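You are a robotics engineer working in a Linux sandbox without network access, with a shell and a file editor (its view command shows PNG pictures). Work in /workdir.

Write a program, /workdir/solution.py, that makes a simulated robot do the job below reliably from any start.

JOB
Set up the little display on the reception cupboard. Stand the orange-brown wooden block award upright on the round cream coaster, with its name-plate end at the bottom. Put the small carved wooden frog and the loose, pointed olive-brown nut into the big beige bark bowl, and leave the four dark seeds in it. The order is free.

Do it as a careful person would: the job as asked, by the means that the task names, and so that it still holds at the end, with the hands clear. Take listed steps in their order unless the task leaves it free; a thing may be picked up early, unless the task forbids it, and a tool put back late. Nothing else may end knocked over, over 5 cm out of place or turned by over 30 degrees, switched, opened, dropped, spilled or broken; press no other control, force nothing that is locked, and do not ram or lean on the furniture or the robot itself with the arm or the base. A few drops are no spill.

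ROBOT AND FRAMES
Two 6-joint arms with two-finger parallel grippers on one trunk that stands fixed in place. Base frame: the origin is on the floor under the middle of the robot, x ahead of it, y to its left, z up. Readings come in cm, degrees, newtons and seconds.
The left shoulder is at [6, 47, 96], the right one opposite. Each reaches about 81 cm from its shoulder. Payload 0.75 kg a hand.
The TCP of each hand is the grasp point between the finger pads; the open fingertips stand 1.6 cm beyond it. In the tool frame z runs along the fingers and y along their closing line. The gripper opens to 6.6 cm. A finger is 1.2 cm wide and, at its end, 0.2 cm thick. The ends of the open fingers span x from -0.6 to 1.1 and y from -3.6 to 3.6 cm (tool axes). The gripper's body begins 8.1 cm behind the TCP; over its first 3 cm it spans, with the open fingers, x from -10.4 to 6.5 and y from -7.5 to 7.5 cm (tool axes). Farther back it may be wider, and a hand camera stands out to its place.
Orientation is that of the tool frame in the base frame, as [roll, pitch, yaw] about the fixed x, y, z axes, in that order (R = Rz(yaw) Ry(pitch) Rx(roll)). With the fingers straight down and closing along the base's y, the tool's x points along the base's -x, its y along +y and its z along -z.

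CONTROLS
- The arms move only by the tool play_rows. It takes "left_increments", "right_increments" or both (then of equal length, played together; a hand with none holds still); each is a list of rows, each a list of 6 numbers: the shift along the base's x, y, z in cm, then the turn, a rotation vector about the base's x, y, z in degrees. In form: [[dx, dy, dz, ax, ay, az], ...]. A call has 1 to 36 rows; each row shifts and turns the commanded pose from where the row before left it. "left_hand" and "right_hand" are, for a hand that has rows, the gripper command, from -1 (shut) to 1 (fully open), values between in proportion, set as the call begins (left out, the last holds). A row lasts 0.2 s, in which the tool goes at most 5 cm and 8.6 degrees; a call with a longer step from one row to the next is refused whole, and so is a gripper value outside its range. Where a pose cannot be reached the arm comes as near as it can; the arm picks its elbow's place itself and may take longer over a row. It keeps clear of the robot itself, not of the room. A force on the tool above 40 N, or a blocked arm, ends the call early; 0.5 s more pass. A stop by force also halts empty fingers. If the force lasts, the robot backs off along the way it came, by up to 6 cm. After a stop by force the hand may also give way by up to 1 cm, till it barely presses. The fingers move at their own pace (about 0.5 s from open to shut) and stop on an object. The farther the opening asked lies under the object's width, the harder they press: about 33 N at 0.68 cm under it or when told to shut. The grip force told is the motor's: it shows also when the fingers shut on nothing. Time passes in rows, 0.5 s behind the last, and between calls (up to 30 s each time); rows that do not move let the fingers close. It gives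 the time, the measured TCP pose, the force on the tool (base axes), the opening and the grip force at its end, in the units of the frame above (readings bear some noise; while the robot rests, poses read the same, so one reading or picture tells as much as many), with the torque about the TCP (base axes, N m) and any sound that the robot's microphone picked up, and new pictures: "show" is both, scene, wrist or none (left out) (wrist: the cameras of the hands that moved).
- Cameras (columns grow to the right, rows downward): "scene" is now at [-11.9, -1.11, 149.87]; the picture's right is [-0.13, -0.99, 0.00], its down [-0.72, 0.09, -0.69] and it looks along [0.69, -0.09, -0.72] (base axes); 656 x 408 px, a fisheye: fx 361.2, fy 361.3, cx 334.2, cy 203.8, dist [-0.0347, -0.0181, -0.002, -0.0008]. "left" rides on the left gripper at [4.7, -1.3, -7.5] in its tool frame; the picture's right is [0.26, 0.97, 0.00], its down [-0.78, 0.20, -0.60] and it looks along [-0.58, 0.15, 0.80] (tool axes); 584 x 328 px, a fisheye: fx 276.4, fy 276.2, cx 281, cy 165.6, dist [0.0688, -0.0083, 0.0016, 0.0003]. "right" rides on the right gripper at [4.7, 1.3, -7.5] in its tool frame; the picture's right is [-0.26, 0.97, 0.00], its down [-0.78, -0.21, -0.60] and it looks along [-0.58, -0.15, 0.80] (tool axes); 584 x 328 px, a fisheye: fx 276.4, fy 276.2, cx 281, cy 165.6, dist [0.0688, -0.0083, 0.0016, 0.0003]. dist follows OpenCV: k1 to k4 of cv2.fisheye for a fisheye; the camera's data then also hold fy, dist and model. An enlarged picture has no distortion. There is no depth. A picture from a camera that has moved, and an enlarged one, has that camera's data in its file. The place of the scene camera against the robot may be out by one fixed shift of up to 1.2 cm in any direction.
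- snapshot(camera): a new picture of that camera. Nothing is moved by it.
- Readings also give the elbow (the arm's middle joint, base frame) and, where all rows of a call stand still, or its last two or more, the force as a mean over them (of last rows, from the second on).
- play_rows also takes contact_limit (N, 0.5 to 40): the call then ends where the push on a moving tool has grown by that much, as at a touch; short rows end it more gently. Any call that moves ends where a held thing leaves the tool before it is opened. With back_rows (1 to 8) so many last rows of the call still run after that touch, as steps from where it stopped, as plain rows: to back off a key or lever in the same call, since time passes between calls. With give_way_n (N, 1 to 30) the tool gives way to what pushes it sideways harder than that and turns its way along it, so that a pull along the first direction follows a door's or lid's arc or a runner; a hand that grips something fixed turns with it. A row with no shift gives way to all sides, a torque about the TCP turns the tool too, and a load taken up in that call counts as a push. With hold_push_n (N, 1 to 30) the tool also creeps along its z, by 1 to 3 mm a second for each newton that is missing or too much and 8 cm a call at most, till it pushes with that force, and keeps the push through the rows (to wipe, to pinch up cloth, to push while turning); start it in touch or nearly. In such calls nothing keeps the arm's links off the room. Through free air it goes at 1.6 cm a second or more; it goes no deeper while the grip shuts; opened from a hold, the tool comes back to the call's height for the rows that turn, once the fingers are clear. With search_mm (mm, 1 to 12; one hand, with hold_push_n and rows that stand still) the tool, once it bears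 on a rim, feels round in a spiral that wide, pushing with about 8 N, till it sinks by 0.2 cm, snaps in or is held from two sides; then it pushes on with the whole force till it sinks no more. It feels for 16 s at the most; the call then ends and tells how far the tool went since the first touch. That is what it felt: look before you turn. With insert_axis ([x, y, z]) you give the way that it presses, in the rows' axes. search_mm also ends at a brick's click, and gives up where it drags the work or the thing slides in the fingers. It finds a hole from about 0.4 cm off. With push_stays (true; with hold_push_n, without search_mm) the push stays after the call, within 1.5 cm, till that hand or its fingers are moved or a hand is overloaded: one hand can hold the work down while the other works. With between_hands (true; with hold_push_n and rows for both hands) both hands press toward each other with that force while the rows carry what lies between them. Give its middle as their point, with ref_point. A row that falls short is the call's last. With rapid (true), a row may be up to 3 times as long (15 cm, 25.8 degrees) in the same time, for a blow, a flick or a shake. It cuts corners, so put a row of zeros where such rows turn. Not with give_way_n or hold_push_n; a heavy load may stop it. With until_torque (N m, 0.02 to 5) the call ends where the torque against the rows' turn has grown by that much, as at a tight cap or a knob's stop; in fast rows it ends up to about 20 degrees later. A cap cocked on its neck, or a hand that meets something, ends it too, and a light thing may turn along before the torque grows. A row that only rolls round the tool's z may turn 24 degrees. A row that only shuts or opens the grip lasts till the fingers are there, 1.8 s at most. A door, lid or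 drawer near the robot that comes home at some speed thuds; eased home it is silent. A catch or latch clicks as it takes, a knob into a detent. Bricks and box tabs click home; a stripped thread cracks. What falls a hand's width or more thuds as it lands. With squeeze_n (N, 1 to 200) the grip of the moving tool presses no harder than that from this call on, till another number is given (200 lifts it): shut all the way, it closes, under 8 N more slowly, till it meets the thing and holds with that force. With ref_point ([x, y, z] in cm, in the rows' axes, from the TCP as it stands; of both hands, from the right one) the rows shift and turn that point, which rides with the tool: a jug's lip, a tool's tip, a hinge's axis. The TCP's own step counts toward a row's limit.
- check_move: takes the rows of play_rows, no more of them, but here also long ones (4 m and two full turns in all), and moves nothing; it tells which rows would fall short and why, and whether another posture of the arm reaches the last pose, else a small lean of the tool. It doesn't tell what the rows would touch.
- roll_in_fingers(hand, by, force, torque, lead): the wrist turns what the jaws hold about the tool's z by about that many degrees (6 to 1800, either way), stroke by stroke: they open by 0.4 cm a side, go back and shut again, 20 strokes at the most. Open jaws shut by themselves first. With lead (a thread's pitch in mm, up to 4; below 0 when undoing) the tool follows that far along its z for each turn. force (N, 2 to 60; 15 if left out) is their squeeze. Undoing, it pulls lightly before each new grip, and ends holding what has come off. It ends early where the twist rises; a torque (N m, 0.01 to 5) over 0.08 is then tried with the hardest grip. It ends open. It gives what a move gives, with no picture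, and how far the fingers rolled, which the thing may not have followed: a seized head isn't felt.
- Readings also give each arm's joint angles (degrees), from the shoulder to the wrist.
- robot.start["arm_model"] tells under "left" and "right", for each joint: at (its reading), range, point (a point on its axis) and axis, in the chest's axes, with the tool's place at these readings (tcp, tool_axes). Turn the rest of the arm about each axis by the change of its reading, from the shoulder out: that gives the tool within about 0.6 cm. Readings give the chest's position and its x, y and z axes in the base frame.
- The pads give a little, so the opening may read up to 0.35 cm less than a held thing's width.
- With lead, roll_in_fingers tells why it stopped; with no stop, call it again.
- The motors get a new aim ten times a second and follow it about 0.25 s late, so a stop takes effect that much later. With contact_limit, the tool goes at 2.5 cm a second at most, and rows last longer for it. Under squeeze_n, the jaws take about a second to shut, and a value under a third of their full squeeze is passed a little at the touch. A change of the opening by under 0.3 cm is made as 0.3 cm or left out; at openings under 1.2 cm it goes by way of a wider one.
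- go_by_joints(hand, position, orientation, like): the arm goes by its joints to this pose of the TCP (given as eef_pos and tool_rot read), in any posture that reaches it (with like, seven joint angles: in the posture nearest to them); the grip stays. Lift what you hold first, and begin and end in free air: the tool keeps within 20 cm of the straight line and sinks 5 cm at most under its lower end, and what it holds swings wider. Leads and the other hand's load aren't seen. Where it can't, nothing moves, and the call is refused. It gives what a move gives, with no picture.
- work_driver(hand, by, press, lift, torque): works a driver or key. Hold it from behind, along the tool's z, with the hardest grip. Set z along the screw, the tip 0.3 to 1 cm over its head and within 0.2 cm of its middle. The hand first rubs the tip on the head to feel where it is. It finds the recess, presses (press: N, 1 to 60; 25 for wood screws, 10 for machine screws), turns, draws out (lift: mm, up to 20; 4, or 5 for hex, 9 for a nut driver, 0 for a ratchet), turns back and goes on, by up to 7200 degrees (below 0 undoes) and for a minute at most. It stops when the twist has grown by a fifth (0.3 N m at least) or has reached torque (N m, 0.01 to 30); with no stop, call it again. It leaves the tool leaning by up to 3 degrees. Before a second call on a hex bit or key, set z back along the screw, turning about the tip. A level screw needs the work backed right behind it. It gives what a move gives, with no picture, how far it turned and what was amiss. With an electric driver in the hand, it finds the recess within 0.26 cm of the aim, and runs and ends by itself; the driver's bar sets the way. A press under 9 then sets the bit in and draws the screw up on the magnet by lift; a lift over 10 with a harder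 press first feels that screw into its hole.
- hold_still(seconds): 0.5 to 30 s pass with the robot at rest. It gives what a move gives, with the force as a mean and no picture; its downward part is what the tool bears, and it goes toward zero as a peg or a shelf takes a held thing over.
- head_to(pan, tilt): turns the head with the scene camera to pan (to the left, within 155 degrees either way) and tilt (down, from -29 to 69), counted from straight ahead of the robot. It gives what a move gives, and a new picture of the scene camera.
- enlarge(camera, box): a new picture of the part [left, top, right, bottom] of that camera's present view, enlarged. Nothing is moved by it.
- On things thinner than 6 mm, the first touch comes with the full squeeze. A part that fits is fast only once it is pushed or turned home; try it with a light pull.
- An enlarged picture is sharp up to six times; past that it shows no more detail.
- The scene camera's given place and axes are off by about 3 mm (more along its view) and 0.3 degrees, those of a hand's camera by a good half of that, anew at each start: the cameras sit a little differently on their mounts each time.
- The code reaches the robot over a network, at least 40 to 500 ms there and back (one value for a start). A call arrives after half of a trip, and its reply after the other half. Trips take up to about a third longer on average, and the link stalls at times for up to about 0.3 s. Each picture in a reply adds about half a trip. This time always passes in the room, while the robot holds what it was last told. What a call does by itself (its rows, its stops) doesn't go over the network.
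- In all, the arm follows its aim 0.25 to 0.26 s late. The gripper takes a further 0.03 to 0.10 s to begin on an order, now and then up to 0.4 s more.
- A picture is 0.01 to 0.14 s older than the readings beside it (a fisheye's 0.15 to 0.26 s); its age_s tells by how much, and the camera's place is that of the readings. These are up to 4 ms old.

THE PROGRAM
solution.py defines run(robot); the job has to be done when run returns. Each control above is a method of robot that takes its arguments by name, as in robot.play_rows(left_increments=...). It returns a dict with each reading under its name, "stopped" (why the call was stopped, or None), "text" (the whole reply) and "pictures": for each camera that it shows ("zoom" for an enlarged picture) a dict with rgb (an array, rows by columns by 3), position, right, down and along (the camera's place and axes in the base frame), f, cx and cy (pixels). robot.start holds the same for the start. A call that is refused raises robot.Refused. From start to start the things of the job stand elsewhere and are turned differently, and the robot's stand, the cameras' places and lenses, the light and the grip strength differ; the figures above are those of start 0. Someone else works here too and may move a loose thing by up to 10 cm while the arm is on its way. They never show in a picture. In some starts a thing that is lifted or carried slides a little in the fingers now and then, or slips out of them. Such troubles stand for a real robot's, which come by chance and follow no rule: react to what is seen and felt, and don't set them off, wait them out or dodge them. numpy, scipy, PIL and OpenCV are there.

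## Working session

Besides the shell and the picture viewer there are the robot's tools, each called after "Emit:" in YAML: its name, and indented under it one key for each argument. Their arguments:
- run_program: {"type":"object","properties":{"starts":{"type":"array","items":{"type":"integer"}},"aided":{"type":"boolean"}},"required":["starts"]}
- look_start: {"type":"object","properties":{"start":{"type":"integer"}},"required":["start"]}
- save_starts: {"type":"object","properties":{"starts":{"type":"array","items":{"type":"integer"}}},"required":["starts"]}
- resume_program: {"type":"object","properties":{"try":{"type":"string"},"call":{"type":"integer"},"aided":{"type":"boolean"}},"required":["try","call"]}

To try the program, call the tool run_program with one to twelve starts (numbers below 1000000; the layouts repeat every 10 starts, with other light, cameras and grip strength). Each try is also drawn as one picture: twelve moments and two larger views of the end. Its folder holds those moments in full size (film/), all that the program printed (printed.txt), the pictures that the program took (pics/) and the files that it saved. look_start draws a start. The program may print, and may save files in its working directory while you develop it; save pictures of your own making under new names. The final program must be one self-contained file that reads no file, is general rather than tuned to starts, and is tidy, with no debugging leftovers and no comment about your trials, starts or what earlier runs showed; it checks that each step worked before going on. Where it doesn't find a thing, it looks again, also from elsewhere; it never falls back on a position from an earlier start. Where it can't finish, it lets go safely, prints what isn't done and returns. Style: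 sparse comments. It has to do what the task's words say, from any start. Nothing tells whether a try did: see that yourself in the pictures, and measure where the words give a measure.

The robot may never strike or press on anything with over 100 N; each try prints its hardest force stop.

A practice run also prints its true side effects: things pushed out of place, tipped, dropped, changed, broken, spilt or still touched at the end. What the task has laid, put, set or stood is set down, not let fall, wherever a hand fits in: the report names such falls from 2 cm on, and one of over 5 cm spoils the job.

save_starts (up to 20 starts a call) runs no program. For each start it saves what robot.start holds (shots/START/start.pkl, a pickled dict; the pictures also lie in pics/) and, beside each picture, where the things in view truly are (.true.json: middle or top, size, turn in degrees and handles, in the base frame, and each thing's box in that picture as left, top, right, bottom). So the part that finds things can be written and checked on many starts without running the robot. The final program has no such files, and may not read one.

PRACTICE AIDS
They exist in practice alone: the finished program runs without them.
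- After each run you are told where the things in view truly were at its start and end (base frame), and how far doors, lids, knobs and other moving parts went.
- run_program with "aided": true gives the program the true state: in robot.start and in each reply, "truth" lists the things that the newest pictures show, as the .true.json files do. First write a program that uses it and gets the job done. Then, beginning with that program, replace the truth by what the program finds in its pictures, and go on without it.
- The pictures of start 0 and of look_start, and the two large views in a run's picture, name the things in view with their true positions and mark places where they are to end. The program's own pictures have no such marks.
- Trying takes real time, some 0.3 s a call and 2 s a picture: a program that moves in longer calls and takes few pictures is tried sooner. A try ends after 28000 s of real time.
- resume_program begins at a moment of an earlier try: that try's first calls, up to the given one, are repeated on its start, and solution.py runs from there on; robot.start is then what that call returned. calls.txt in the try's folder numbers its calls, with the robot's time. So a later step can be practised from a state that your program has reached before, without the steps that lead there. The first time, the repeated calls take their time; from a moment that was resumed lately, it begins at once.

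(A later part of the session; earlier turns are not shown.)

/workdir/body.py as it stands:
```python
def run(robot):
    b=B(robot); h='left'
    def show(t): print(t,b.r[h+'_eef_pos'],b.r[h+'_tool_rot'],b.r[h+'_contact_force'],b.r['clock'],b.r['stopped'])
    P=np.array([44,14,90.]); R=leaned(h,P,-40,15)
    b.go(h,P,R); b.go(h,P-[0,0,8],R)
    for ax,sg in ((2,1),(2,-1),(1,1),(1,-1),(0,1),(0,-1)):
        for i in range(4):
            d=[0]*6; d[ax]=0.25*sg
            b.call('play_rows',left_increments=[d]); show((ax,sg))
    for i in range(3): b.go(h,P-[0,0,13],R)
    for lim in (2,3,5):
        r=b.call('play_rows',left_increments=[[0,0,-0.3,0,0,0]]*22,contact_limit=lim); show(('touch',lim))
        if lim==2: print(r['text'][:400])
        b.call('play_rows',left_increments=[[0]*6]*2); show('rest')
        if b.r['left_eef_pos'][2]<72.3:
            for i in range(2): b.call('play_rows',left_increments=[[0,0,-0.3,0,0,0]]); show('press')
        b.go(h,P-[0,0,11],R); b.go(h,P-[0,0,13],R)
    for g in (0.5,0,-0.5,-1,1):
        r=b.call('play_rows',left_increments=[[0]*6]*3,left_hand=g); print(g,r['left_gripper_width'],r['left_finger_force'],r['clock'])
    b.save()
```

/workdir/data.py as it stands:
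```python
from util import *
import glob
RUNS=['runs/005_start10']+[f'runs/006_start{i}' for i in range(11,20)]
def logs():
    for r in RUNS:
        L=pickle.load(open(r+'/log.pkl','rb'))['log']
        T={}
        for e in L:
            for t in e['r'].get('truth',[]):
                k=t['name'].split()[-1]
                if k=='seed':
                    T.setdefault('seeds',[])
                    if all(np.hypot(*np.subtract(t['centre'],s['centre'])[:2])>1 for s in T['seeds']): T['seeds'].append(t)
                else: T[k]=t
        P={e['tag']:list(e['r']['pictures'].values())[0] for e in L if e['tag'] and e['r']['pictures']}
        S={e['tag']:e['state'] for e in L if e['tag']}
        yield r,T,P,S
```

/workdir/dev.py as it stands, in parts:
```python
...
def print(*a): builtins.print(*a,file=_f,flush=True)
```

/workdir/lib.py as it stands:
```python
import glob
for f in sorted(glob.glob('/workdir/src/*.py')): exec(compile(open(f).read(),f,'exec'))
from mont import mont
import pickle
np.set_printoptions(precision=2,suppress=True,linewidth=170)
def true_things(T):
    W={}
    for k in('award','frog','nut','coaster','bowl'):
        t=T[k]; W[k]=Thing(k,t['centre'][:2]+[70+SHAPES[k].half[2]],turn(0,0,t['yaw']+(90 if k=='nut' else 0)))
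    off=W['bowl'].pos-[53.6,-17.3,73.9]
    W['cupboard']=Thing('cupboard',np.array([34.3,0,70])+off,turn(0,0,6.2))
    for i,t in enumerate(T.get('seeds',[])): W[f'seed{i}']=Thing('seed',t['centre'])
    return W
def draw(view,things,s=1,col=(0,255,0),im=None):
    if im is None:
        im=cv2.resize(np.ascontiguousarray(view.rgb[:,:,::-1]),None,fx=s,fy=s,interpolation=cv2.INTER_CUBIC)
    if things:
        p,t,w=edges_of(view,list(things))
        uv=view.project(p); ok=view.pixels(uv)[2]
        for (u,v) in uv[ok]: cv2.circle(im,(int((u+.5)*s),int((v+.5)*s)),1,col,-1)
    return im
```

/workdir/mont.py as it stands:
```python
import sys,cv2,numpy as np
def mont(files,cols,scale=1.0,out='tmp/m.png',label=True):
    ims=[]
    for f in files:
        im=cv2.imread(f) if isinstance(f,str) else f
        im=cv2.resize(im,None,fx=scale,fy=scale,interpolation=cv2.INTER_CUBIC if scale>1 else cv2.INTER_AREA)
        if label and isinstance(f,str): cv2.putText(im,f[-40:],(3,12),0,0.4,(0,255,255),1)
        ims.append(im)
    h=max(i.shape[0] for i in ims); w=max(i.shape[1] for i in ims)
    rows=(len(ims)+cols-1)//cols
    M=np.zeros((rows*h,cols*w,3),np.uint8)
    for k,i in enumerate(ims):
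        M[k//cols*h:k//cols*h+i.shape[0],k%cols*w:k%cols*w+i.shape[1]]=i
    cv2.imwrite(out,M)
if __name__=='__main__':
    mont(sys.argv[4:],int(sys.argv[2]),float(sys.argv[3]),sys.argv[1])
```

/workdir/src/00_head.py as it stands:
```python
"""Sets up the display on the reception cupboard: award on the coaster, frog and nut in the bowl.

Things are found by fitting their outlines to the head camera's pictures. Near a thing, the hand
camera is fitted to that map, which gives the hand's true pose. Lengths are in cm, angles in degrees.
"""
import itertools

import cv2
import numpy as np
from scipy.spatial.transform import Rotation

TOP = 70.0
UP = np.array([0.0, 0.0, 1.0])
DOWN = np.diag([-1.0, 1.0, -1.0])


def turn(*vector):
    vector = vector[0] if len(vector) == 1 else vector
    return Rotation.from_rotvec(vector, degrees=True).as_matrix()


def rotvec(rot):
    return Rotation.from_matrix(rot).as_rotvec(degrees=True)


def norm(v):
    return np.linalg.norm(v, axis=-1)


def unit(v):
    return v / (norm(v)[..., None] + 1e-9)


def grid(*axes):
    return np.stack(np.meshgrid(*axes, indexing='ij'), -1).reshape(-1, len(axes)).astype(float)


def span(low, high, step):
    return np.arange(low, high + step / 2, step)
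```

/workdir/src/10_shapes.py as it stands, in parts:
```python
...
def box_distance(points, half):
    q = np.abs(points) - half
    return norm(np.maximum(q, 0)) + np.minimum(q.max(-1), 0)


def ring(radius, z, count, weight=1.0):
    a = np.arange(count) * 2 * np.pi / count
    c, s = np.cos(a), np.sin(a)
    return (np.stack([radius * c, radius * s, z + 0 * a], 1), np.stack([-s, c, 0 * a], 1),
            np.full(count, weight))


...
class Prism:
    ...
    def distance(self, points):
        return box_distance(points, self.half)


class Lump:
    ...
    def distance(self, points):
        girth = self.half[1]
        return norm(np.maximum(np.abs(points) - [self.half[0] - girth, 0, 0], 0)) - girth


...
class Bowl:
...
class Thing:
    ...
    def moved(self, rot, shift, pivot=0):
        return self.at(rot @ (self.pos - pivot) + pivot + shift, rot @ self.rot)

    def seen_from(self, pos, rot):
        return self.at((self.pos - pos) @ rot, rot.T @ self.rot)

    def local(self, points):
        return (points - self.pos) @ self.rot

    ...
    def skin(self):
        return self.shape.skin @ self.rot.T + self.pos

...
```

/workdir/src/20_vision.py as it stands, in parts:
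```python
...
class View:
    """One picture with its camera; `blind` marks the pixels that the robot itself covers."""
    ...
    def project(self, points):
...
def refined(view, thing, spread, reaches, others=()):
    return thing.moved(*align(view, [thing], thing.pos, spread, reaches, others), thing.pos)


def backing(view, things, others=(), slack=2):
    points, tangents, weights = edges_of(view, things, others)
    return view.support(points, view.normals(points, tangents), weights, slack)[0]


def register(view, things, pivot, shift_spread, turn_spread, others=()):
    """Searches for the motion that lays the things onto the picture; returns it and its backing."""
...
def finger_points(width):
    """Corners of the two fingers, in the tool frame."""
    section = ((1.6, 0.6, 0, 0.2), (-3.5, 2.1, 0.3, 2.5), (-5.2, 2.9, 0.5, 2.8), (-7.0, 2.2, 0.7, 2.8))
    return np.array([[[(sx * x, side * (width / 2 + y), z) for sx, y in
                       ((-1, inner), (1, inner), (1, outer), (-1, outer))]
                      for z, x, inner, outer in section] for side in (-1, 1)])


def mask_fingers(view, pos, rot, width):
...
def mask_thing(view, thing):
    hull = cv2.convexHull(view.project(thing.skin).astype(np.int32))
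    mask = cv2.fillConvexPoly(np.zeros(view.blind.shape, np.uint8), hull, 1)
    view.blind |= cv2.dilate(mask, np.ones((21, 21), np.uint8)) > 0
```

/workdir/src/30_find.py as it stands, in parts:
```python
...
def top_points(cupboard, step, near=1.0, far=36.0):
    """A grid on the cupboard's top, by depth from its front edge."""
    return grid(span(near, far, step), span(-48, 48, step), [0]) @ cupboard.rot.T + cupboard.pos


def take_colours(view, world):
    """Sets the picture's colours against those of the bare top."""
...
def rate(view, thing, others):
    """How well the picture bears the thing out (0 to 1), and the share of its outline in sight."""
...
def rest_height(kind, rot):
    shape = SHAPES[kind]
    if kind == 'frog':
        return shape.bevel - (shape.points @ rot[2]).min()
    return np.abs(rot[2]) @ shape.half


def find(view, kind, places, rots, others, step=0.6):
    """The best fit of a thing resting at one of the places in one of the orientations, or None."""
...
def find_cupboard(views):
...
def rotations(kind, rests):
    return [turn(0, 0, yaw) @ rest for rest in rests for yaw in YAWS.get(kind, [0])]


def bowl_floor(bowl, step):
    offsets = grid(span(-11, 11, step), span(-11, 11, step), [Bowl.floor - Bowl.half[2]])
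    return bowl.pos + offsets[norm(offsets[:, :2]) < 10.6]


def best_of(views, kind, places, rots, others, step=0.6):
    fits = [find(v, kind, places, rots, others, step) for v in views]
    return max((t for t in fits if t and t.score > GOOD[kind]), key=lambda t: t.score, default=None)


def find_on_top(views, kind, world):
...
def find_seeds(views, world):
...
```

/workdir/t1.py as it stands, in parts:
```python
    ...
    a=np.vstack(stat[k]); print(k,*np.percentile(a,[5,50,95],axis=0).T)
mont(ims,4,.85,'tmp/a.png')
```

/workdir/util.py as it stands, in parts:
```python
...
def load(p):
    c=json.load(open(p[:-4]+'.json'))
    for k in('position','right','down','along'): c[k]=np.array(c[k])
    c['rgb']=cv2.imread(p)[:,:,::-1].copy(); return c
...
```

```bash
cd /workdir && cat > src/40_arm.py <<'EOF'
# ---------------------------------------------------------------- arms

class Trouble(Exception):
    """A step did not go as it should."""


UPPER_ARM, FOREARM, HAND, CRANK = 30.594, 30.0, 20.0, np.arctan2(6, 30)
LINK = np.array([[0, 0, -1.0], [0, 1, 0], [1, 0, 0]])
FRICTION = np.array([0.1, 0.7, 0.4, 0, 0.15, 0.1])
OPEN = 6.6
# Longest shift and turn in one row.
FAST, CARRY, SLOW, CREEP = (3.5, 7.0), (1.5, 4.0), (0.9, 3.0), (0.3, 1.5)


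def angle_between(a, b):
    return np.degrees(np.arccos(np.clip(((a * b).sum((-2, -1)) - 1) / 2, -1, 1)))


def swing(a, b, shares):
    return turn(shares[:, None] * rotvec(b @ a.T)) @ a


class Arm:
    """Poses are true ones, in the map; `shift` and `twist` lead there from what the motors read."""

    def __init__(self, robot, side):
        self.robot, self.side = robot, side
        self.sign = 1 if side == 'left' else -1
        self.shoulder = np.array([6.0, 47 * self.sign, 96])
        self.shift, self.twist, self.located = np.zeros(3), np.eye(3), False
        self.lead = np.zeros(6)
        self.load, self.held_width = None, 0.0
        self.read(robot.start)

    def read(self, reply):
        self.read_pos = np.array(reply[self.side + '_eef_pos'], float)
        self.read_rot = Rotation.from_euler('xyz', reply[self.side + '_tool_rot'], degrees=True).as_matrix()
        self.width = reply[self.side + '_gripper_width']

    @property
    def pos(self):
        return self.read_pos + self.shift

    @property
    def rot(self):
        return self.read_rot @ self.twist

    @property
    def held(self):
        return self.load.moved(self.rot, self.pos)

    def wrist(self, pos, rot):
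        return pos - self.shift - HAND * rot @ self.twist[2] - self.shoulder

    def joints(self, pos, rot):
        x, y, z = np.moveaxis(self.wrist(pos, rot), -1, 0)
        far = np.minimum(np.sqrt(x * x + y * y + z * z), UPPER_ARM + FOREARM - 0.01)
        pan = np.arctan2(y, x)
        lift = (np.arctan2(np.hypot(x, y), z) - CRANK
                - np.arccos((UPPER_ARM ** 2 + far ** 2 - FOREARM ** 2) / (2 * UPPER_ARM * far)))
        elbow = CRANK + np.arccos((far ** 2 - UPPER_ARM ** 2 - FOREARM ** 2) / (2 * UPPER_ARM * FOREARM))
        forearm = Rotation.from_euler('ZY', np.stack([pan, lift + elbow - np.pi / 2], -1)).as_matrix()
        m = forearm.swapaxes(-1, -2) @ rot @ (self.twist.T @ LINK)
        return np.degrees(np.stack([pan, lift, elbow, np.arctan2(m[..., 1, 0], -m[..., 2, 0]),
                                    np.arccos(np.clip(m[..., 0, 0], -1, 1)),
                                    np.arctan2(m[..., 0, 1], m[..., 0, 2])], -1))

    def poses(self, joints):
        pan, lift, elbow = np.radians(joints[:, :3]).T
        upper = Rotation.from_euler('ZY', np.stack([pan, lift + CRANK], 1))
        forearm = Rotation.from_euler('ZY', np.stack([pan, lift + elbow - np.pi / 2], 1))
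        rot = (forearm * Rotation.from_euler('XYX', joints[:, 3:], degrees=True)).as_matrix() @ LINK.T
        wrist = self.shoulder + upper.apply([0, 0, UPPER_ARM]) + forearm.apply([FOREARM, 0, 0])
        return wrist + HAND * rot[..., 2] + self.shift, rot @ self.twist

    def play(self, rows, **options):
        reply = self.robot.play_rows(**{self.side + '_increments': np.round(rows, 4).tolist()}, **options)
        self.read(reply)
        if self.load and self.width < 0.55 * self.held_width:
            kind, self.load = self.load.kind, None
            raise Trouble(f'the {kind} slipped out of the fingers')
        if reply['stopped']:
            raise Trouble(f'the {self.side} arm was stopped: {reply["stopped"]}')

    def follow(self, pos, rot, pace):
        """Goes along the poses, leading each joint by as much as its friction holds it back."""
        pos, rot = np.vstack([self.pos, pos]), np.concatenate([[self.rot], rot])
        steps = np.maximum(norm(np.diff(pos, axis=0)) / pace[0], angle_between(rot[1:], rot[:-1]) / pace[1])
        clock = np.r_[0, np.cumsum(steps + 1e-6)]
        ticks = np.linspace(0, clock[-1], int(clock[-1]) + 2)
        path = np.unwrap(self.joints(pos, rot), period=360, axis=0)
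        path = np.stack([np.interp(ticks, clock, joint) for joint in path.T], 1)
        aims, lead = [path[0] + self.lead], self.lead
        for before, here in itertools.pairwise(path):
            lead = np.clip(lead + 15 * (here - before), -FRICTION, FRICTION)
            aims.append(here + lead)
        pos, rot = self.poses(np.array(aims))
        rows = np.hstack([np.diff(pos, axis=0), rotvec(rot[1:] @ rot[:-1].swapaxes(1, 2))])
        parts = np.ceil(np.maximum(norm(rows[:, :3]) / 4.8, norm(rows[:, 3:]) / 8.4) + 1e-6).astype(int)
        rows = np.repeat(rows / parts[:, None], parts, axis=0)
        for chunk in np.array_split(rows, 1 + (len(rows) - 1) // 36):
            self.play(chunk)
        self.lead = np.clip(aims[-1] - self.joints(self.pos, self.rot), -FRICTION, FRICTION)

    def line(self, pos, rot, pace):
        shares = np.linspace(0, 1, 13)[1:]
        self.follow(self.pos + shares[:, None] * (pos - self.pos), swing(self.rot, rot, shares), pace)

    def settle(self, pos, rot, within=0.2):
        for _ in range(4):
            miss = norm(pos - self.pos)
            if miss > 1.5:
                raise Trouble(f'the {self.side} hand ended {miss:.1f} cm off its aim')
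            if miss < within and angle_between(rot, self.rot) < 1.5:
                break
            self.line(pos, rot, CREEP)

    def grip(self, width):
        self.play(np.zeros((2, 6)), **{self.side + '_hand': float(np.clip(2 * width / OPEN - 1, -1, 1))})

    def picture(self):
        """The hand camera's view, placed by the hand's true pose, with the fingers masked."""
        view = View(self.robot.snapshot(camera=self.side)['pictures'][self.side])
        correction = self.rot @ self.read_rot.T
        view.pos, view.rot = self.pos + correction @ (view.pos - self.read_pos), correction @ view.rot
        mask_fingers(view, self.pos, self.rot, self.width)
        return view

    def locate(self, view, things):
        """Corrects the hand's pose, and the view's, by the map's things; tells whether they fit."""
        spreads = (0.5, 1.5) if self.located else (1.2, 3.0)
        rot, shift, score = register(view, things, self.pos, *spreads)
        if score < 0.35:
            return False
        view.pos, view.rot = self.pos - shift + rot.T @ (view.pos - self.pos), rot.T @ view.rot
        self.shift, self.twist = self.shift - shift, self.read_rot.T @ rot.T @ self.rot
        self.located = True
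        return True


EOF
cat > src/50_plan.py <<'EOF'
# ---------------------------------------------------------------- planning
# A cost of 0 is easy; from LIMIT on, a pose is not taken.

LIMIT = 12.0
# The room wanted around each kind of thing, and the least that will do.
ROOM = {'cupboard': (2.8, 1.2), 'award': (2.0, 0.8), 'bowl': (1.0, 0.1), 'seed': (0.7, 0.0),
        'frog': (1.2, 0.3), 'nut': (1.2, 0.3), 'coaster': (0.0, -0.6)}
# Rail, the two cameras and the wrist, in the left tool's frame.
BODY = np.vstack([grid([-1.9, 1.9], span(-7.5, 7.5, 2.5), [-8.1, -10.6]), grid([-3.3, 3.3], [-3, 0, 3], [-8.1]),
                  *[grid([x], [-2.3, 0, 2.3], [z]) for x, z in
                    ((-10.5, -10.3), (-11.5, -12.5), (-7.3, -14.4), (-8, -11), (-5.5, -11))],
                  np.vstack([1.4 * np.eye(3), -1.4 * np.eye(3)]) + [5.3, -1.5, -8.7],
                  *[ring(3.4, z, 8)[0] for z in (-14, -18, -22)]])
TIPS = 24
Grasp = collections.namedtuple('Grasp', 'cost pos rot opening')


def excess(value, easy, limit):
    """0 up to `easy`, 1 at `limit`, steep beyond."""
    t = np.maximum((value - easy) / (limit - easy), 0)
    return t * t + 25 * np.maximum(t - 1, 0)


def placed(points, pos, rot):
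    return points @ rot.swapaxes(-1, -2) + pos[..., None, :]


def hand_points(arm, width):
    sections = finger_points(width).swapaxes(0, 1)
    tips = [sections[0] + share * (sections[1] - sections[0]) for share in (0, 0.25, 0.5, 0.75)]
    return np.vstack([np.reshape([*tips, *sections[1:]], (-1, 3)), BODY * [1, arm.sign, 1]])


def crowding(points, things, pad=0.0):
    return sum(excess(t.distance(points).min(-1) - pad * (t.kind != 'coaster'), *ROOM[t.kind]) for t in things)


def strain(arm, pos, rot):
    q = arm.joints(pos, rot).T
    return (excess(norm(arm.wrist(pos, rot)), 56, 59.3) + excess(q[1], 60, 67) + excess(np.abs(q[3]), 120, 160)
            + excess(q[4], 110, 120) + excess(q[4], 28, 14) + excess(np.abs(q[5]), 140, 165))


def pose_cost(arm, pos, rot, width, things, pad=0.0):
    points = placed(hand_points(arm, width), pos, rot)
    deck = box_distance(points - [0, 0, 89], np.array([18, 70, 3])).min(-1)
    return (strain(arm, pos, rot) + crowding(points, things, pad) + excess(deck, 3, 1)
            + excess(points[..., TIPS:, 2].min(-1) - TOP, 1.8, 0.8))


def cheapest(rough, exact, count):
    """Index and cost of the best candidate; `exact` adds to `rough`, and is worked out only where it matters."""
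    order = np.argsort(rough)
    order = order[rough[order] < LIMIT]
    best = (None, LIMIT)
    for start in range(0, len(order), count):
        batch = order[start:start + count]
        if rough[batch[0]] >= best[1]:
            break
        total = rough[batch] + exact(batch)
        if total.min() < best[1]:
            best = (batch[np.argmin(total)], total.min())
    return best


def grip_line(thing):
    """Where the thing is taken: the point, the axis that the fingers close along, and its width there."""
    if thing.kind == 'award':
        return thing.pos + UP * (rest_height('award', thing.rot) - 2.7), thing.rot[:, 1], 4.0
    if thing.kind == 'nut':
        return thing.pos + UP * 0.1, thing.rot[:, 1], 2.8
    if abs(thing.rot[2, 1]) > 0.7:
        return thing.pos + thing.rot @ [0.2, 0, -0.55], thing.rot[:, 2], 4.0
    return thing.pos + thing.rot @ [0.2, 0, 0] + UP * 0.8, thing.rot[:, 1], 2.45


def grasps(arm, thing, things, tilts=span(-18, 18, 6)):
    """The best grasp for each way round and each lean of the hand, cheapest first."""
    point, across, width = grip_line(thing)
    if abs(across[2]) > 0.5:
        return []
    heading = np.degrees(np.arctan2(-across[0], across[1]))
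    skews = span(-24, 24, 12) if thing.kind == 'nut' else [0]
    flip, lean, tilt, skew, spare = grid([0, 180], span(-40, 40, 8), tilts, skews, [2.6, 1.5]).T
    rot = Rotation.from_euler('ZYX', np.stack([heading + flip + skew, lean, tilt], 1), degrees=True).as_matrix() @ DOWN
    opening = np.minimum(width + spare + np.abs(skew) / 40, OPEN)
    lowest = point[2] + 1.6 * rot[:, 2, 2] - 0.6 * np.abs(rot[:, 2, 0]) - (opening / 2 + 0.2) * np.abs(rot[:, 2, 1])
    back = np.maximum(thing.pos[2] - rest_height(thing.kind, thing.rot) + 0.3 - lowest, 0) / -rot[:, 2, 2]
    pos = point - back[:, None] * rot[:, :, 2]
    rough = (strain(arm, pos, rot) + 0.6 * (lean / 30) ** 2 + (tilt / 10) ** 2 + (skew / 20) ** 2
             + 0.6 * (spare < 2) + excess(back, 0.7, 1.25))

    def exact(batch):
        cost = np.zeros(len(batch))
        for wide in np.unique(opening[batch]):
            same = opening[batch] == wide
            p, r = pos[batch[same]], rot[batch[same]]
            cost[same] = np.max([pose_cost(arm, p - way * r[:, :, 2], r, wide, things) for way in (0, 2, 5)], 0)
        return cost - strain(arm, pos[batch], rot[batch])

    found = []
    for group in np.unique(flip + lean):
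        i, cost = cheapest(np.where(flip + lean == group, rough, LIMIT), exact, 24)
        if i is not None:
            found.append(Grasp(cost, pos[i], rot[i], opening[i]))
    return sorted(found, key=lambda g: g.cost)


def gripped(thing, pos, rot):
    """The thing in the tool's frame, as the closing fingers will centre and square it."""
    point, across, _ = grip_line(thing)
    point, across = (point - pos) @ rot, across @ rot
    square = np.degrees(np.cross(across, [0, np.sign(across[1]), 0]))
    if thing.kind == 'nut':
        square = rot[2] * (square @ rot[2])
    return thing.seen_from(pos, rot).moved(turn(square), [0, -point[1], 0], point)


class Spots:
    """Poses in which a thing may be set down, with what each costs and how high it has to come in."""

    def __init__(self, thing, places, step, things, rise):
        rest = level(thing)
        index, yaw = grid(np.arange(len(places)), np.arange(0, 360, step)).T
        self.thing, self.rise, self.place = thing, rise, index.astype(int)
        self.pos = places[self.place] + UP * rest_height(thing.kind, rest)
        self.rot = turn(yaw[:, None] * UP) @ rest
        self.cost = crowding(placed(thing.shape.skin[::2], self.pos, self.rot), things)

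    def at(self, i):
        return self.thing.at(self.pos[i], self.rot[i])


def level(thing):
    """The resting orientation that is nearest to the thing's own."""
    rest = max([np.eye(3), *FALLEN[thing.kind], turn(0, -90, 0), turn(-90, 0, 0)][:5],
               key=lambda r: r[2] @ thing.rot[2])
    return turn(np.degrees(np.cross(thing.rot @ rest[2], UP))) @ thing.rot


def setting(arm, load, rot, spots, things):
    """The best of the spots for a load that is now held with the tool at `rot`: its index and cost."""
    rots = spots.rot @ load.rot.T
    pos = spots.pos - rots @ load.pos
    width = grip_line(spots.at(0))[2] + 1.0
    roll = np.abs(arm.joints(pos, rots)[:, 5] - arm.joints(pos.mean(0), rot)[5])
    rough = spots.cost + strain(arm, pos, rots) + 0.3 * (angle_between(rots, rot) / 90) ** 2 + excess(roll, 150, 175)

    def exact(batch):
        p, r = pos[batch], rots[batch]
        rises = span(0, spots.rise + 1, 2)
        return np.max([pose_cost(arm, p + UP * z, r, width, things) for z in rises], 0) - strain(arm, p, r)

    return cheapest(rough, exact, 150)


def vantage(arm, point, distance, rot, things):
    """A pose near `rot` from which the hand camera sees the point, that far ahead of the fingers."""
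    tilt_x, tilt_y, yaw = grid(span(-30, 30, 10), span(-30, 30, 10), [0, 20, -20, 45, -45, 90, -90, 135, -135, 180]).T
    rots = turn(np.stack([tilt_x, tilt_y, 0 * yaw], 1)) @ turn(yaw[:, None] * UP) @ rot
    pos = point + rots @ [1.5, 0, -distance]
    rough = strain(arm, pos, rots) + (np.hypot(tilt_x, tilt_y) / 25) ** 2 + np.abs(yaw) / 60

    def exact(batch):
        p, r = pos[batch], rots[batch]
        sight = point + np.linspace(0.1, 1, 14)[:, None] * (p + r @ [4.7, 0, -7.5] - point)[:, None]
        blocked = sum(t.distance(sight).min(-1) < 0.7 for t in things if t.distance(point) > 0.7)
        return pose_cost(arm, p, r, OPEN, things, 1.0 if arm.located else 2.0) - strain(arm, p, r) + 5 * blocked

    i, _ = cheapest(rough, exact, 60)
    if i is None:
        raise Trouble(f'the {arm.side} hand finds no place to look from')
    return pos[i], rots[i]


def route(arm, pos, rot, things):
    """Poses along a clear way from where the hand is; a load is kept low and over the top."""
    shares = np.linspace(0, 1, 33)
    start, end = arm.joints(arm.pos, arm.rot), arm.joints(pos, rot)
    rots = swing(arm.rot, rot, shares) if arm.load else arm.poses(start + shares[:, None] * (end - start))[1]
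    cupboard = next(t for t in things if t.kind == 'cupboard')
    ways = []
    for detour in grid([0, -4, -9, -15, 4], [0, -5, 5, -10, 10], [0, 3, 7, 13]):
        for legs in ((0, 1), (0.33, 0.67), (0, 0.5), (0.5, 1))[:4 if detour.any() else 1]:
            corners = np.vstack([arm.pos, arm.pos + np.outer(legs, pos - arm.pos) + detour, pos])
            along = np.r_[0, np.cumsum(norm(np.diff(corners, axis=0)) + 1e-6)]
            ways.append((np.stack([np.interp(shares * along[-1], along, c) for c in corners.T], 1), along[-1]))
    paths, lengths = map(np.array, zip(*ways))
    rough = 0.04 * (lengths - lengths[0]) + (0.3 * (paths - paths[0])[..., 2].mean(1) if arm.load else 0)

    def exact(batch):
        path = paths[batch[0]]
        pad = 0.3 * np.minimum(np.minimum(shares, 1 - shares) * lengths[batch[0]], 4 if arm.load else 7)
        cost = pose_cost(arm, path, rots, arm.width, things, pad)
        if arm.load:
            cost += crowding(placed(arm.load.skin, path, rots), things, pad)
            cost += excess(cupboard.local(path + rots @ arm.load.pos)[:, 0], 4, 1)
        jump = np.abs(np.diff(arm.joints(path, rots), axis=0)).max()
        allowed = np.maximum(cost[0] * np.minimum(2 - 4 * shares, 1), cost[-1] * np.minimum(4 * shares - 2, 1))
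        return np.array([(cost - np.maximum(allowed, 0)).max() + LIMIT * (jump > 60)])

    i, _ = cheapest(rough, exact, 1)
    if i is None:
        raise Trouble(f'the {arm.side} hand finds no clear way')
    return paths[i][1:], rots[1:]


EOF
sed -i 's/^import itertools/import collections\nimport itertools/' src/00_head.py
cat > src/60_job.py <<'EOF'
# ---------------------------------------------------------------- the job

PARKED = {'left': np.array([28.0, 48, 108]), 'right': np.array([28.0, -52, 108])}
Plan = collections.namedtuple('Plan', 'cost arm name goal grasp spot')


class Job:
    def __init__(self, robot):
        self.robot = robot
        self.arms = [Arm(robot, side) for side in PARKED]
        self.world = {}
        self.head = None

    def others(self, *names):
        return [t for name, t in self.world.items() if name not in names]

    # ------------------------------------------------------------ state

    def in_bowl(self, thing):
        return 'bowl' in self.world and norm((thing.pos - self.world['bowl'].pos)[:2]) < 11.5

    def is_done(self, name):
        thing = self.world.get(name)
        if thing is None:
            return False
        if name != 'award':
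            return self.in_bowl(thing)
        coaster = self.world.get('coaster')
        return bool(coaster) and thing.rot[2, 2] > 0.97 and norm((thing.pos - coaster.pos)[:2]) < 1.3

    def undone(self):
        return [name for name in ('award', 'nut', 'frog') if not self.is_done(name)]

    # ------------------------------------------------------------ looking

    def head_views(self):
        if self.head is None:
            self.head = View(self.robot.head_to(pan=0, tilt=52)['pictures']['scene'])
        views = []
        for y in (22, -22):
            u, v = self.head.project(np.array([50, y, TOP + 2]))
            box = [int(u - 100), int(v - 100), int(u + 100), int(v + 100)]
            views.append(View(self.robot.enlarge(camera='scene', box=box)['pictures']['zoom']))
        if 'cupboard' not in self.world:
            cupboard = find_cupboard(views)
            if cupboard.score < 0.5:
                self.head = None
                raise Trouble('the cupboard was not made out')
            self.world['cupboard'] = cupboard
        for view in views:
            take_colours(view, self.world)
        return views

    def track(self, view, name, radius=1.5, yaws=(0,), extra=()):
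        """The thing's best fit near its last pose; None if that place is out of sight."""
        thing, others = self.world[name], [*self.others(name), *extra]
        if rate(view, thing, others)[1] < 0.4:
            return None
        places = thing.pos + grid(*[span(-radius, radius, 0.5)] * 2, [-rest_height(thing.kind, thing.rot)])
        return find(view, thing.kind, places, [turn(0, 0, a) @ thing.rot for a in yaws], others, 0.5) or thing.at(0 * UP)

    def search(self, views, name):
        self.world.pop(name, None)
        fits = [find_on_top(views, name, self.world)]
        if name in ('frog', 'nut') and 'bowl' in self.world:
            fits.append(best_of(views, name, bowl_floor(self.world['bowl'], 0.6),
                                rotations(name, [np.eye(3), *FALLEN[name]]), self.others()))
        fit = max(filter(None, fits), key=lambda t: t.score, default=None)
        if fit:
            self.world[name] = fit
        if name == 'bowl':
            self.world = {k: t for k, t in self.world.items() if t.kind != 'seed'}
            if fit:
                self.world.update(find_seeds(views, self.world))

    def survey(self):
        """Brings the map up to date from the head camera, with the arms out of the way."""
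        for arm in self.arms:
            self.park(arm)
        views = self.head_views()
        for name in ('bowl', 'award', 'coaster', 'frog', 'nut'):
            if name in self.world:
                if name in ('frog', 'nut') and self.in_bowl(self.world[name]):
                    continue
                fits = list(filter(None, (self.track(view, name, 0.5) for view in views)))
                best = max(fits, key=lambda t: t.score, default=None)
                if best is None or best.score > GOOD[name]:
                    if best and norm(best.pos - self.world[name].pos) > 0.6:
                        self.world[name] = best
                    continue
            self.search(views, name)
        self.scout()

    def scout(self):
        """Looks with the hand cameras for what the head camera does not show."""
        cupboard, award, bowl = (self.world.get(name) for name in ('cupboard', 'award', 'bowl'))
        points = [t.pos + way * unit((t.pos - self.head.pos) * [1, 1, 0]) for t, way in ((award, 9), (bowl, -3)) if t]
        points += list(grid([15], [12, -12, 30, -34], [0]) @ cupboard.rot.T + cupboard.pos)
        for point in points:
            missing = [name for name in ('bowl', 'award', 'coaster', 'frog', 'nut') if name not in self.world]
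            if not missing:
                return
            point = np.r_[point[:2], TOP + 2]
            arm = self.arms[int(point[1] < -3)]
            try:
                self.travel(arm, *vantage(arm, point, 19, DOWN, self.others()))
            except Trouble:
                continue
            view = self.look(arm)
            for name in missing:
                self.search([view], name)
            self.park(arm)

    def look(self, arm):
        view = arm.picture()
        if arm.load:
            self.check_load(arm, view)
            mask_thing(view, arm.held)
        arm.locate(view, self.others())
        take_colours(view, self.world)
        return view

    def check_load(self, arm, view):
        """Measures how the load sits in the fingers."""
        held = arm.held
        tool = View.__new__(View)
        tool.__dict__.update(view.__dict__)
        tool.pos, tool.rot = (view.pos - arm.pos) @ arm.rot, arm.rot.T @ view.rot
        free = 8 if held.kind == 'nut' else 1
        fit = refined(tool, arm.load, (0.5, 0.1, 0.5, free, 6, free), (16, 12, 10, 8, 6, 5, 4))
        if backing(tool, [fit], slack=4) > max(backing(tool, [arm.load], slack=4), 0.3):
            arm.load = fit

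    def confirm(self, view, name, radius, yaws):
        fit = self.track(view, name, radius, yaws)
        if fit is None or fit.score < 0.3:
            self.world.pop(name)
            raise Trouble(f'the {name} is not where it was seen')
        self.world[name] = fit

    # ------------------------------------------------------------ moving

    def travel(self, arm, pos, rot):
        arm.follow(*route(arm, pos, rot, self.others()), CARRY if arm.load else FAST)

    def park(self, arm):
        pos = PARKED[arm.side] + arm.shift
        if norm(arm.pos - pos) < 4:
            return
        if 'cupboard' in self.world:
            self.travel(arm, pos, DOWN)
        else:
            arm.line(pos, DOWN, FAST)

    def spots(self, arm, thing, goal):
        """Where the thing may go: on the coaster, in the bowl, or on the top for the other arm to fetch."""
        things = self.others(thing.kind)
        if goal == 'coaster':
            return Spots(thing, self.world['coaster'].pos[None] + UP * 0.25, 10, things, 1.5)
        if goal == 'bowl':
            bowl = self.world['bowl']
            places = np.vstack([ring(r, Bowl.floor - Bowl.half[2], 48)[0] for r in span(6, 9, 0.5)]) + bowl.pos
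            return Spots(thing, places[norm(places - arm.shoulder) < norm(bowl.pos - arm.shoulder) + 8], 12,
                         things, 2 * Bowl.half[2] - Bowl.floor + 1.3)
        other = self.arms[arm is self.arms[0]]
        places = top_points(self.world['cupboard'], 2.5, 6, 20)
        places = places[np.abs(places[:, 1]) < 11]
        spots = Spots(thing, places, 20, things, 1.5)
        for i in np.flatnonzero(spots.cost < LIMIT):
            spots.cost[i] += fetch_cost(other, spots.at(i), things)
        return spots

    def plan(self, arm, name, goal):
        thing, things = self.world[name], self.others(name)
        options = grasps(arm, thing, things)
        if not options:
            return None
        spots, best = self.spots(arm, thing, goal), None
        for grasp in options:
            if best and grasp.cost > best.cost:
                break
            i, cost = setting(arm, gripped(thing, grasp.pos, grasp.rot), grasp.rot, spots, things)
            cost += grasp.cost
            if i is not None and (best is None or cost < best.cost):
                best = Plan(cost, arm, name, goal, grasp, spots.at(i))
        return best

    def best_plan(self, name):
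        goal = 'coaster' if name == 'award' else 'bowl'
        if name not in self.world or goal not in self.world:
            return None
        arms = sorted(self.arms, key=lambda arm: norm(arm.shoulder - self.world[goal].pos))
        return self.plan(arms[0], name, goal) or self.plan(arms[1], name, 'relay')

    def next_plan(self):
        """The award goes first, unless it would then stand in the way of the nut."""
        names = self.undone()
        if 'award' in names and 'nut' in names and 'nut' in self.world:
            plan, nut, left = self.best_plan('award'), self.world['nut'], self.arms[0]
            if plan:
                now, later = (min((g.cost for g in grasps(left, nut, self.others('nut', 'award') + [award])),
                                  default=LIMIT) for award in (self.world['award'], plan.spot))
                if later < now + 0.7:
                    return plan
            names = ['nut', 'award', *names[2:]]
        return next(filter(None, map(self.best_plan, names)), None)

    def pick(self, plan):
        arm, name = plan.arm, plan.name
        arm.grip(OPEN)
        self.travel(arm, *vantage(arm, plan.grasp.pos, 13, plan.grasp.rot, self.others()))
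        self.confirm(self.look(arm), name, 2.0, span(-20, 20, 10) if name == 'award' else span(0, 345, 15))
        plan = self.plan(arm, name, plan.goal)
        if plan is None:
            raise Trouble(f'the {name} cannot be taken where it is')
        thing = self.world[name]
        local_pos, local_rot = thing.local(plan.grasp.pos), thing.rot.T @ plan.grasp.rot
        for _ in range(3):
            thing = self.world[name]
            pos, rot = thing.pos + thing.rot @ local_pos, thing.rot @ local_rot
            hover = pos + rot @ [1.0, 0, -6]
            if _ and norm(hover - arm.pos) < 1.3 and angle_between(rot, arm.rot) < 10:
                break
            self.travel(arm, hover, rot)
            self.confirm(self.look(arm), name, 1.5, span(-20, 20, 10))
        else:
            raise Trouble(f'the {name} does not stay put')
        if plan.grasp.opening < OPEN:
            arm.grip(plan.grasp.opening)
        arm.line(pos - 4.5 * rot[:, 2], rot, SLOW)
        arm.settle(pos - 4.5 * rot[:, 2], rot, 0.4)
        arm.line(pos - 0.3 * rot[:, 2], rot, SLOW)
        arm.settle(pos, rot)
        arm.grip(0)
        width = grip_line(thing)[2]
        if not width - 1.0 < arm.width < width + 0.9:
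            raise Trouble(f'the fingers closed to {arm.width:.1f} cm, not on the {name}')
        arm.load, arm.held_width = gripped(self.world.pop(name), arm.pos, arm.rot), arm.width
        arm.line(arm.pos + UP * 1.8, arm.rot, SLOW)
        self.look(arm)

    def check_goal(self, arm, view, goal):
        if goal == 'bowl':
            for name, thing in self.world.items():
                if thing.kind == 'seed':
                    fit = self.track(view, name, 0.5)
                    if fit and fit.score > GOOD['seed']:
                        self.world[name] = fit

    def put(self, arm, goal):
        """Carries the load to the goal and sets it down there."""
        name, looked = arm.load.kind, False
        for _ in range(5):
            spots = self.spots(arm, arm.held, goal)
            if looked:
                spots.cost += 0.3 * norm((spots.pos - arm.held.pos)[:, :2])
            i, _ = setting(arm, arm.load, arm.rot, spots, self.others())
            if i is None:
                raise Trouble(f'there is no room for the {name}')
            rot = spots.rot[i] @ arm.load.rot.T
            pos = spots.pos[i] - rot @ arm.load.pos
            above = pos + UP * spots.rise
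            if looked and norm(above - arm.pos) < 2 and angle_between(rot, arm.rot) < 15:
                break
            self.travel(arm, above, rot)
            self.check_goal(arm, self.look(arm), goal)
            looked = True
        arm.line(above, rot, SLOW)
        arm.settle(above, rot, 0.3)
        arm.line(pos + UP * 0.8, rot, SLOW)
        arm.settle(pos + UP * 0.7, rot)
        self.lower(arm)
        self.world[name] = spots.at(i)
        self.let_go(arm)
        self.travel(arm, *vantage(arm, spots.pos[i] + UP * (4 if name == 'award' else 0), 12, arm.rot, self.others()))
        self.confirm(self.look(arm), name, 2.0, span(-30, 30, 10))

    def lower(self, arm):
        """Goes down in small steps until the load is borne, which shows as the hand no longer following."""
        lag = 0.0
        for _ in range(9):
            height = arm.pos[2]
            arm.play([[0, 0, -0.175, 0, 0, 0]] * 2)
            lag = 0.7 * lag + 0.35 - (height - arm.pos[2])
            if lag > 0.4:
                return
        raise Trouble(f'the {arm.load.kind} found nothing to rest on')

    def let_go(self, arm):
        arm.load = None
        arm.grip(min(arm.width + 1.2, OPEN))
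        way = unit(UP - arm.rot[:, 1] * arm.rot[2, 1])
        arm.line(arm.pos + 6 * way, arm.rot, SLOW)

    def recover(self, arm):
        if arm.load:
            self.lower(arm)
            self.world[arm.load.kind] = arm.held
        if arm.pos[2] < TOP + 17:
            self.let_go(arm)

    def run(self):
        for _ in range(14):
            try:
                self.survey()
                if not self.undone():
                    return
                plan = self.next_plan()
                if plan is None:
                    raise Trouble('nothing that is left can be found and reached')
                self.pick(plan)
                self.put(plan.arm, plan.goal)
            except Trouble as trouble:
                print(trouble)
                for arm in self.arms:
                    self.recover(arm)


def run(robot):
    Job(robot).run()
EOF
python3 - <<'EOF'
s=open('/workdir/src/50_plan.py').read()
s=s.replace('''def gripped(thing, pos, rot):''','''def fetch_cost(arm, spots, things):
    """Roughly what it costs the arm to take the thing up again from each of the spots."""
    point, across, width = grip_line(spots.at(0))
    point = spots.pos + spots.rot @ spots.at(0).local(point) + UP * 0.6
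    across = spots.rot @ (across @ spots.rot[0])
    free = np.flatnonzero(spots.cost < LIMIT)
    best = np.full(len(point), LIMIT)
    for flip, lean in grid([0, 180], span(-30, 30, 15)):
        heading = np.degrees(np.arctan2(-across[:, 0], across[:, 1])) + flip
        rot = turn(heading[:, None] * UP) @ turn(0, lean, 0) @ DOWN
        batch = free[strain(arm, point[free], rot[free]) < best[free]] if len(free) else free
        if len(batch):
            cost = pose_cost(arm, point[batch], rot[batch], min(width + 2.6, OPEN), things, 0.5)
            best[batch] = np.minimum(best[batch], cost + 0.6 * (lean / 30) ** 2)
    return best


def gripped(thing, pos, rot):''')
open('/workdir/src/50_plan.py','w').write(s)
s=open('/workdir/src/60_job.py').read()
s=s.replace('''        for i in np.flatnonzero(spots.cost < LIMIT):
            spots.cost[i] += fetch_cost(other, spots.at(i), things)
''','''        spots.cost += fetch_cost(other, spots, things)
''')
open('/workdir/src/60_job.py','w').write(s)
EOF
cat > t5.py <<'EOF'
from lib import *
from data import logs
import time
class R:
    start={'left_eef_pos':[28,48,108],'right_eef_pos':[28,-52,108],'left_tool_rot':[180,0,180],'right_tool_rot':[180,0,180],'left_gripper_width':6.6,'right_gripper_width':6.6}
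def desc(rot):
    return 'lean%3.0f tilt%3.0f'%(np.degrees(np.arcsin(rot[2,0])),np.degrees(np.arcsin(rot[2,1])))
def setp(a,p,r): a.read_pos=p; a.read_rot=r
def go(j,a,p,r):
    P,Rr=route(a,p,r,j.others()); L=norm(np.diff(np.vstack([a.pos,P]),axis=0)).sum()-norm(p-a.pos); setp(a,p,r); return '%.0f'%L
for r,T,P,S in logs():
    j=Job(R); j.world=true_things(T); print(r[-2:])
    for n in range(7):
        t0=time.process_time()
        if not j.undone(): break
        p=j.next_plan()
        if p is None: print('  NO PLAN',j.undone()); break
        a=p.arm; g=p.grasp; th=j.world[p.name]; load=gripped(th,g.pos,g.rot); rot=p.spot.rot@load.rot.T; pos=p.spot.pos-rot@load.pos
        line='  %s %s->%s c%.1f g%.1f %s o%.1f d%.1f -> %s d%.1f yaw%.0f'%(a.side[0],p.name,p.goal,p.cost,g.cost,desc(g.rot),g.opening,norm(a.wrist(g.pos,g.rot)),p.spot.pos[:2].round(0),norm(a.wrist(pos,rot)),angle_between(rot,g.rot))
        if p.goal=='bowl':
            H=placed(hand_points(a,grip_line(th)[2]+1),pos,rot)
            line+=' r%.1f wall %.1f/%.1f seed %.1f/%.1f'%(norm((p.spot.pos-j.world['bowl'].pos)[:2]),j.world['bowl'].distance(H).min(),j.world['bowl'].distance(p.spot.skin).min(),min(t.distance(H).min() for t in j.others() if t.kind=='seed'),min(t.distance(p.spot.skin).min() for t in j.others() if t.kind=='seed'))
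        line+=' det'
        try:
            a.width=6.6
            line+=' '+go(j,a,*vantage(a,g.pos,13,g.rot,j.others())); a.located=True
            line+=' '+go(j,a,g.pos+g.rot@[1,0,-6],g.rot)
            setp(a,g.pos+UP*1.8,g.rot); a.load=load; a.width=grip_line(th)[2]; j.world.pop(p.name)
            line+=' '+go(j,a,pos+UP*(7.9 if p.goal=='bowl' else 1.5),rot)
            a.load=None; j.world[p.name]=p.spot; setp(a,pos+UP*6,rot); a.width+=1.2
            line+=' '+go(j,a,*vantage(a,p.spot.pos+UP*(4 if p.name=='award' else 0),12,a.rot,j.others()))
            line+=' '+go(j,a,PARKED[a.side],DOWN)
        except Trouble as e: line+=' !! '+str(e); a.load=None; j.world[p.name]=p.spot; setp(a,PARKED[a.side],DOWN)
        print(line,'%.0fs'%(time.process_time()-t0))
EOF
python3 t5.py
```

```text
10
  l award->coaster c1.9 g1.9 lean -8 tilt-12 o6.6 d58.1 -> [49. 26.] d47.0 yaw12 det 0 -0 2 0 -0 1s
  l nut->relay c4.2 g2.6 lean  8 tilt -6 o5.4 d56.8 -> [44.  6.] d57.5 yaw39 det 0 0 0 0 -0 1s
  r nut->bowl c1.1 g0.8 lean-32 tilt  0 o5.4 d55.3 -> [57. -7.] d54.6 yaw12 r7.0 wall 0.9/2.1 seed 0.4/0.5 det 0 0 4 0 -0 1s
  r frog->bowl c1.3 g1.2 lean-24 tilt  5 o5.1 d41.0 -> [ 58. -21.] d54.1 yaw22 r7.0 wall 0.8/1.0 seed 0.6/0.8 det 0 0 6 0 0 3s
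11
  l award->coaster c0.7 g0.7 lean  8 tilt  6 o6.6 d57.8 -> [38. 20.] d41.4 yaw6 det 0 0 0 0 0 1s
  l nut->relay c0.3 g0.1 lean  0 tilt  0 o5.4 d42.0 -> [40.  3.] d56.1 yaw20 det 0 0 19 0 -0 2s
  r nut->bowl c0.3 g0.2 lean-16 tilt -0 o5.4 d55.0 -> [ 53. -10.] d55.9 yaw48 r7.5 wall 1.0/1.2 seed 0.9/0.5 det 0 0 5 -0 0 1s
  r frog->bowl c0.5 g0.0 lean  0 tilt  0 o5.1 d40.2 -> [ 47. -16.] d51.2 yaw48 r6.5 wall 0.5/2.3 seed 0.5/0.6 det 0 0 7 0 0 2s
12
  l nut->relay c16.1 g4.1 lean 40 tilt -5 o6.0 d43.7 -> [41. -7.] d56.3 yaw7 det 0 0 19 0 2 3s
  l award->coaster c0.0 g0.0 lean -8 tilt -0 o6.6 d55.1 -> [44. 27.] d41.0 yaw0 det 0 -0 0 0 -0 0s
  r nut->bowl c0.4 g0.2 lean 16 tilt  0 o5.4 d51.4 -> [ 53. -25.] d54.7 yaw72 r7.5 wall 1.4/1.2 seed 0.8/0.7 det 0 0 10 0 0 2s
  r frog->bowl c0.5 g0.0 lean  0 tilt  0 o5.1 d40.2 -> [ 47. -16.] d51.2 yaw48 r6.5 wall 0.5/2.3 seed 0.5/0.5 det 0 0 7 0 0 2s
13
  l award->coaster c1.3 g1.3 lean-16 tilt -6 o6.6 d58.8 -> [46. 27.] d42.1 yaw6 det 0 -0 2 0 0 1s
  l nut->relay c0.2 g0.0 lean  0 tilt  0 o5.4 d56.0 -> [40.  3.] d56.1 yaw20 det 0 -0 -0 -0 -0 1s
  r nut->bowl c0.3 g0.2 lean-16 tilt  0 o5.4 d55.2 -> [ 53. -10.] d55.6 yaw48 r7.5 wall 0.8/1.2 seed 0.8/0.5 det 0 0 5 0 -0 1s
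  r frog->bowl c0.3 g0.2 lean 16 tilt  0 o5.1 d36.9 -> [ 47. -16.] d50.8 yaw36 r7.0 wall 0.7/0.9 seed 0.7/0.9 det 0 0 7 0 0 2s
14
  l award->coaster c0.2 g0.2 lean-16 tilt  0 o6.6 d56.2 -> [43. 23.] d41.4 yaw0 det -0 0 0 0 -0 1s
  l nut->relay c1.4 g1.1 lean-32 tilt  0 o5.7 d54.8 -> [41. -2.] d54.0 yaw52 det 0 0 0 0 -0 1s
  r nut->bowl c0.2 g0.1 lean  0 tilt  0 o5.4 d56.6 -> [ 47. -16.] d51.0 yaw0 r7.0 wall 0.8/1.7 seed 0.7/0.5 det 0 0 5 0 0 3s
  r frog->bowl c0.8 g0.1 lean -8 tilt  0 o5.1 d37.8 -> [ 54. -24.] d52.1 yaw96 r7.0 wall 0.7/0.6 seed 0.9/0.4 det 0 -0 6 0 0 3s
15
  l award->coaster c0.1 g0.1 lean -8 tilt  0 o6.6 d57.0 -> [48. 24.] d45.6 yaw0 det 0 0 2 0 0 1s
  l nut->relay c0.7 g0.4 lean-24 tilt  0 o5.4 d55.5 -> [44. -3.] d55.4 yaw60 det 0 0 0 0 0 0s
  r nut->bowl c0.3 g0.2 lean  8 tilt  0 o5.4 d56.6 -> [ 50. -20.] d53.7 yaw60 r7.5 wall 1.0/1.2 seed 0.8/0.8 det 0 0 6 0 0 2s
  r frog->bowl c7.9 g6.3 lean 40 tilt-14 o4.0 d33.6 -> [ 64. -21.] d52.0 yaw39 r6.5 wall 0.7/0.9 seed 0.6/-0.1 det 0 0 10 -0 -0 2s
16
  l award->coaster c0.0 g0.0 lean  0 tilt  0 o6.6 d55.0 -> [40. 21.] d42.9 yaw0 det 0 0 0 0 0 1s
  l nut->relay c0.5 g0.5 lean-24 tilt  0 o5.4 d52.3 -> [41. -5.] d54.4 yaw20 det 0 1 0 0 0 1s
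  r nut->bowl c0.1 g0.0 lean -8 tilt  0 o5.4 d55.4 -> [ 54. -25.] d53.7 yaw36 r7.5 wall 0.9/1.2 seed 0.9/1.3 det 0 0 7 0 -0 2s
  r frog->bowl c0.5 g0.0 lean  0 tilt  0 o5.1 d40.2 -> [ 47. -16.] d51.2 yaw48 r6.5 wall 0.5/2.3 seed 0.5/0.5 det 0 0 7 0 0 2s
17
  l award->coaster c0.0 g0.0 lean  0 tilt  0 o6.6 d56.0 -> [40. 14.] d47.3 yaw0 det 0 0 0 0 0 0s
  l nut->relay c4.1 g4.1 lean-32 tilt  5 o6.0 d52.9 -> [41. -5.] d53.0 yaw14 det 1 1 6 -0 0 2s
  r nut->bowl c0.1 g0.0 lean  8 tilt  0 o5.4 d55.0 -> [ 46. -15.] d53.1 yaw24 r7.5 wall 1.2/1.2 seed 0.7/0.3 det 0 -0 7 0 -0 2s
  r frog->bowl c0.6 g0.0 lean  0 tilt  0 o5.1 d38.4 -> [ 53. -24.] d52.1 yaw24 r7.0 wall 0.7/0.5 seed 0.4/0.7 det 0 0 6 0 0 2s
18
  l award->coaster c0.5 g0.5 lean  8 tilt -6 o6.6 d56.9 -> [46. 20.] d48.2 yaw6 det 0 -0 0 0 0 0s
  l nut->relay c2.0 g1.8 lean-32 tilt  0 o5.7 d56.8 -> [44. -6.] d55.1 yaw48 det 1 1 0 0 0 0s
  r nut->bowl c0.2 g0.1 lean  8 tilt -0 o5.4 d56.2 -> [ 57. -28.] d55.5 yaw48 r7.5 wall 1.1/1.2 seed 1.1/1.3 det -0 -0 7 0 -0 3s
  r frog->bowl c0.6 g0.0 lean  8 tilt  0 o5.1 d40.4 -> [ 50. -20.] d52.4 yaw84 r7.0 wall 0.7/0.7 seed 0.5/0.9 det 0 0 7 0 0 3s
19
  l award->coaster c0.0 g0.0 lean -8 tilt  0 o6.6 d55.7 -> [45. 29.] d40.4 yaw0 det 0 -0 0 0 0 0s
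  l nut->relay c2.5 g1.3 lean-32 tilt  0 o5.7 d55.2 -> [47.  3.] d55.5 yaw52 det 0 2 0 0 0 0s
  r nut->bowl c1.0 g0.8 lean-32 tilt  0 o5.4 d55.3 -> [ 61. -10.] d55.3 yaw36 r7.0 wall 0.7/2.1 seed 0.6/0.6 det -0 0 4 0 0 2s
  r frog->bowl c0.6 g0.2 lean-16 tilt  0 o5.1 d42.4 -> [ 54. -16.] d56.5 yaw72 r7.0 wall 0.6/1.0 seed 0.7/0.8 det 0 0 7 0 0 3s
```

```bash
cd /workdir && cat > t6.py <<'EOF'
from lib import *
from data import logs
ims=[]
def plan_view(W,extra=[]):
    im=np.full((45*6,100*6,3),255,np.uint8)
    f=lambda p:(int((50-p[1])*6),int((75-p[0])*6))
    c=W['cupboard']
    for d in (0,27.3): cv2.line(im,f(c.pos+c.rot@[d,-60,0]),f(c.pos+c.rot@[d,60,0]),(0,0,0),1)
    for k,t in W.items():
        if t.kind in('award','frog','nut'): cv2.fillConvexPoly(im,cv2.convexHull(np.array([f(p) for p in t.skin])),{'award':(0,100,220),'frog':(0,160,0),'nut':(0,90,90)}[k])
        elif t.kind=='bowl':
            for r in(11.2,13.2): cv2.circle(im,f(t.pos),int(r*6),(90,90,90),1)
        elif t.kind!='cupboard': cv2.circle(im,f(t.pos),int(t.shape.half[0]*6),(0,0,0),1)
    for y in range(-40,50,10): cv2.putText(im,str(y),f([31,y+1]),0,.35,(255,0,0))
    for x in range(40,75,10): cv2.putText(im,str(x),f([x,49]),0,.35,(255,0,0))
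    return im
if __name__=='__main__':
    for r,T,P,S in logs():
        im=plan_view(true_things(T)); cv2.putText(im,r[-2:],(5,15),0,.6,(0,0,255)); ims.append(im)
    mont(ims,2,1,'tmp/a.png')
EOF
python3 t6.py
```

```text
(no output)
```

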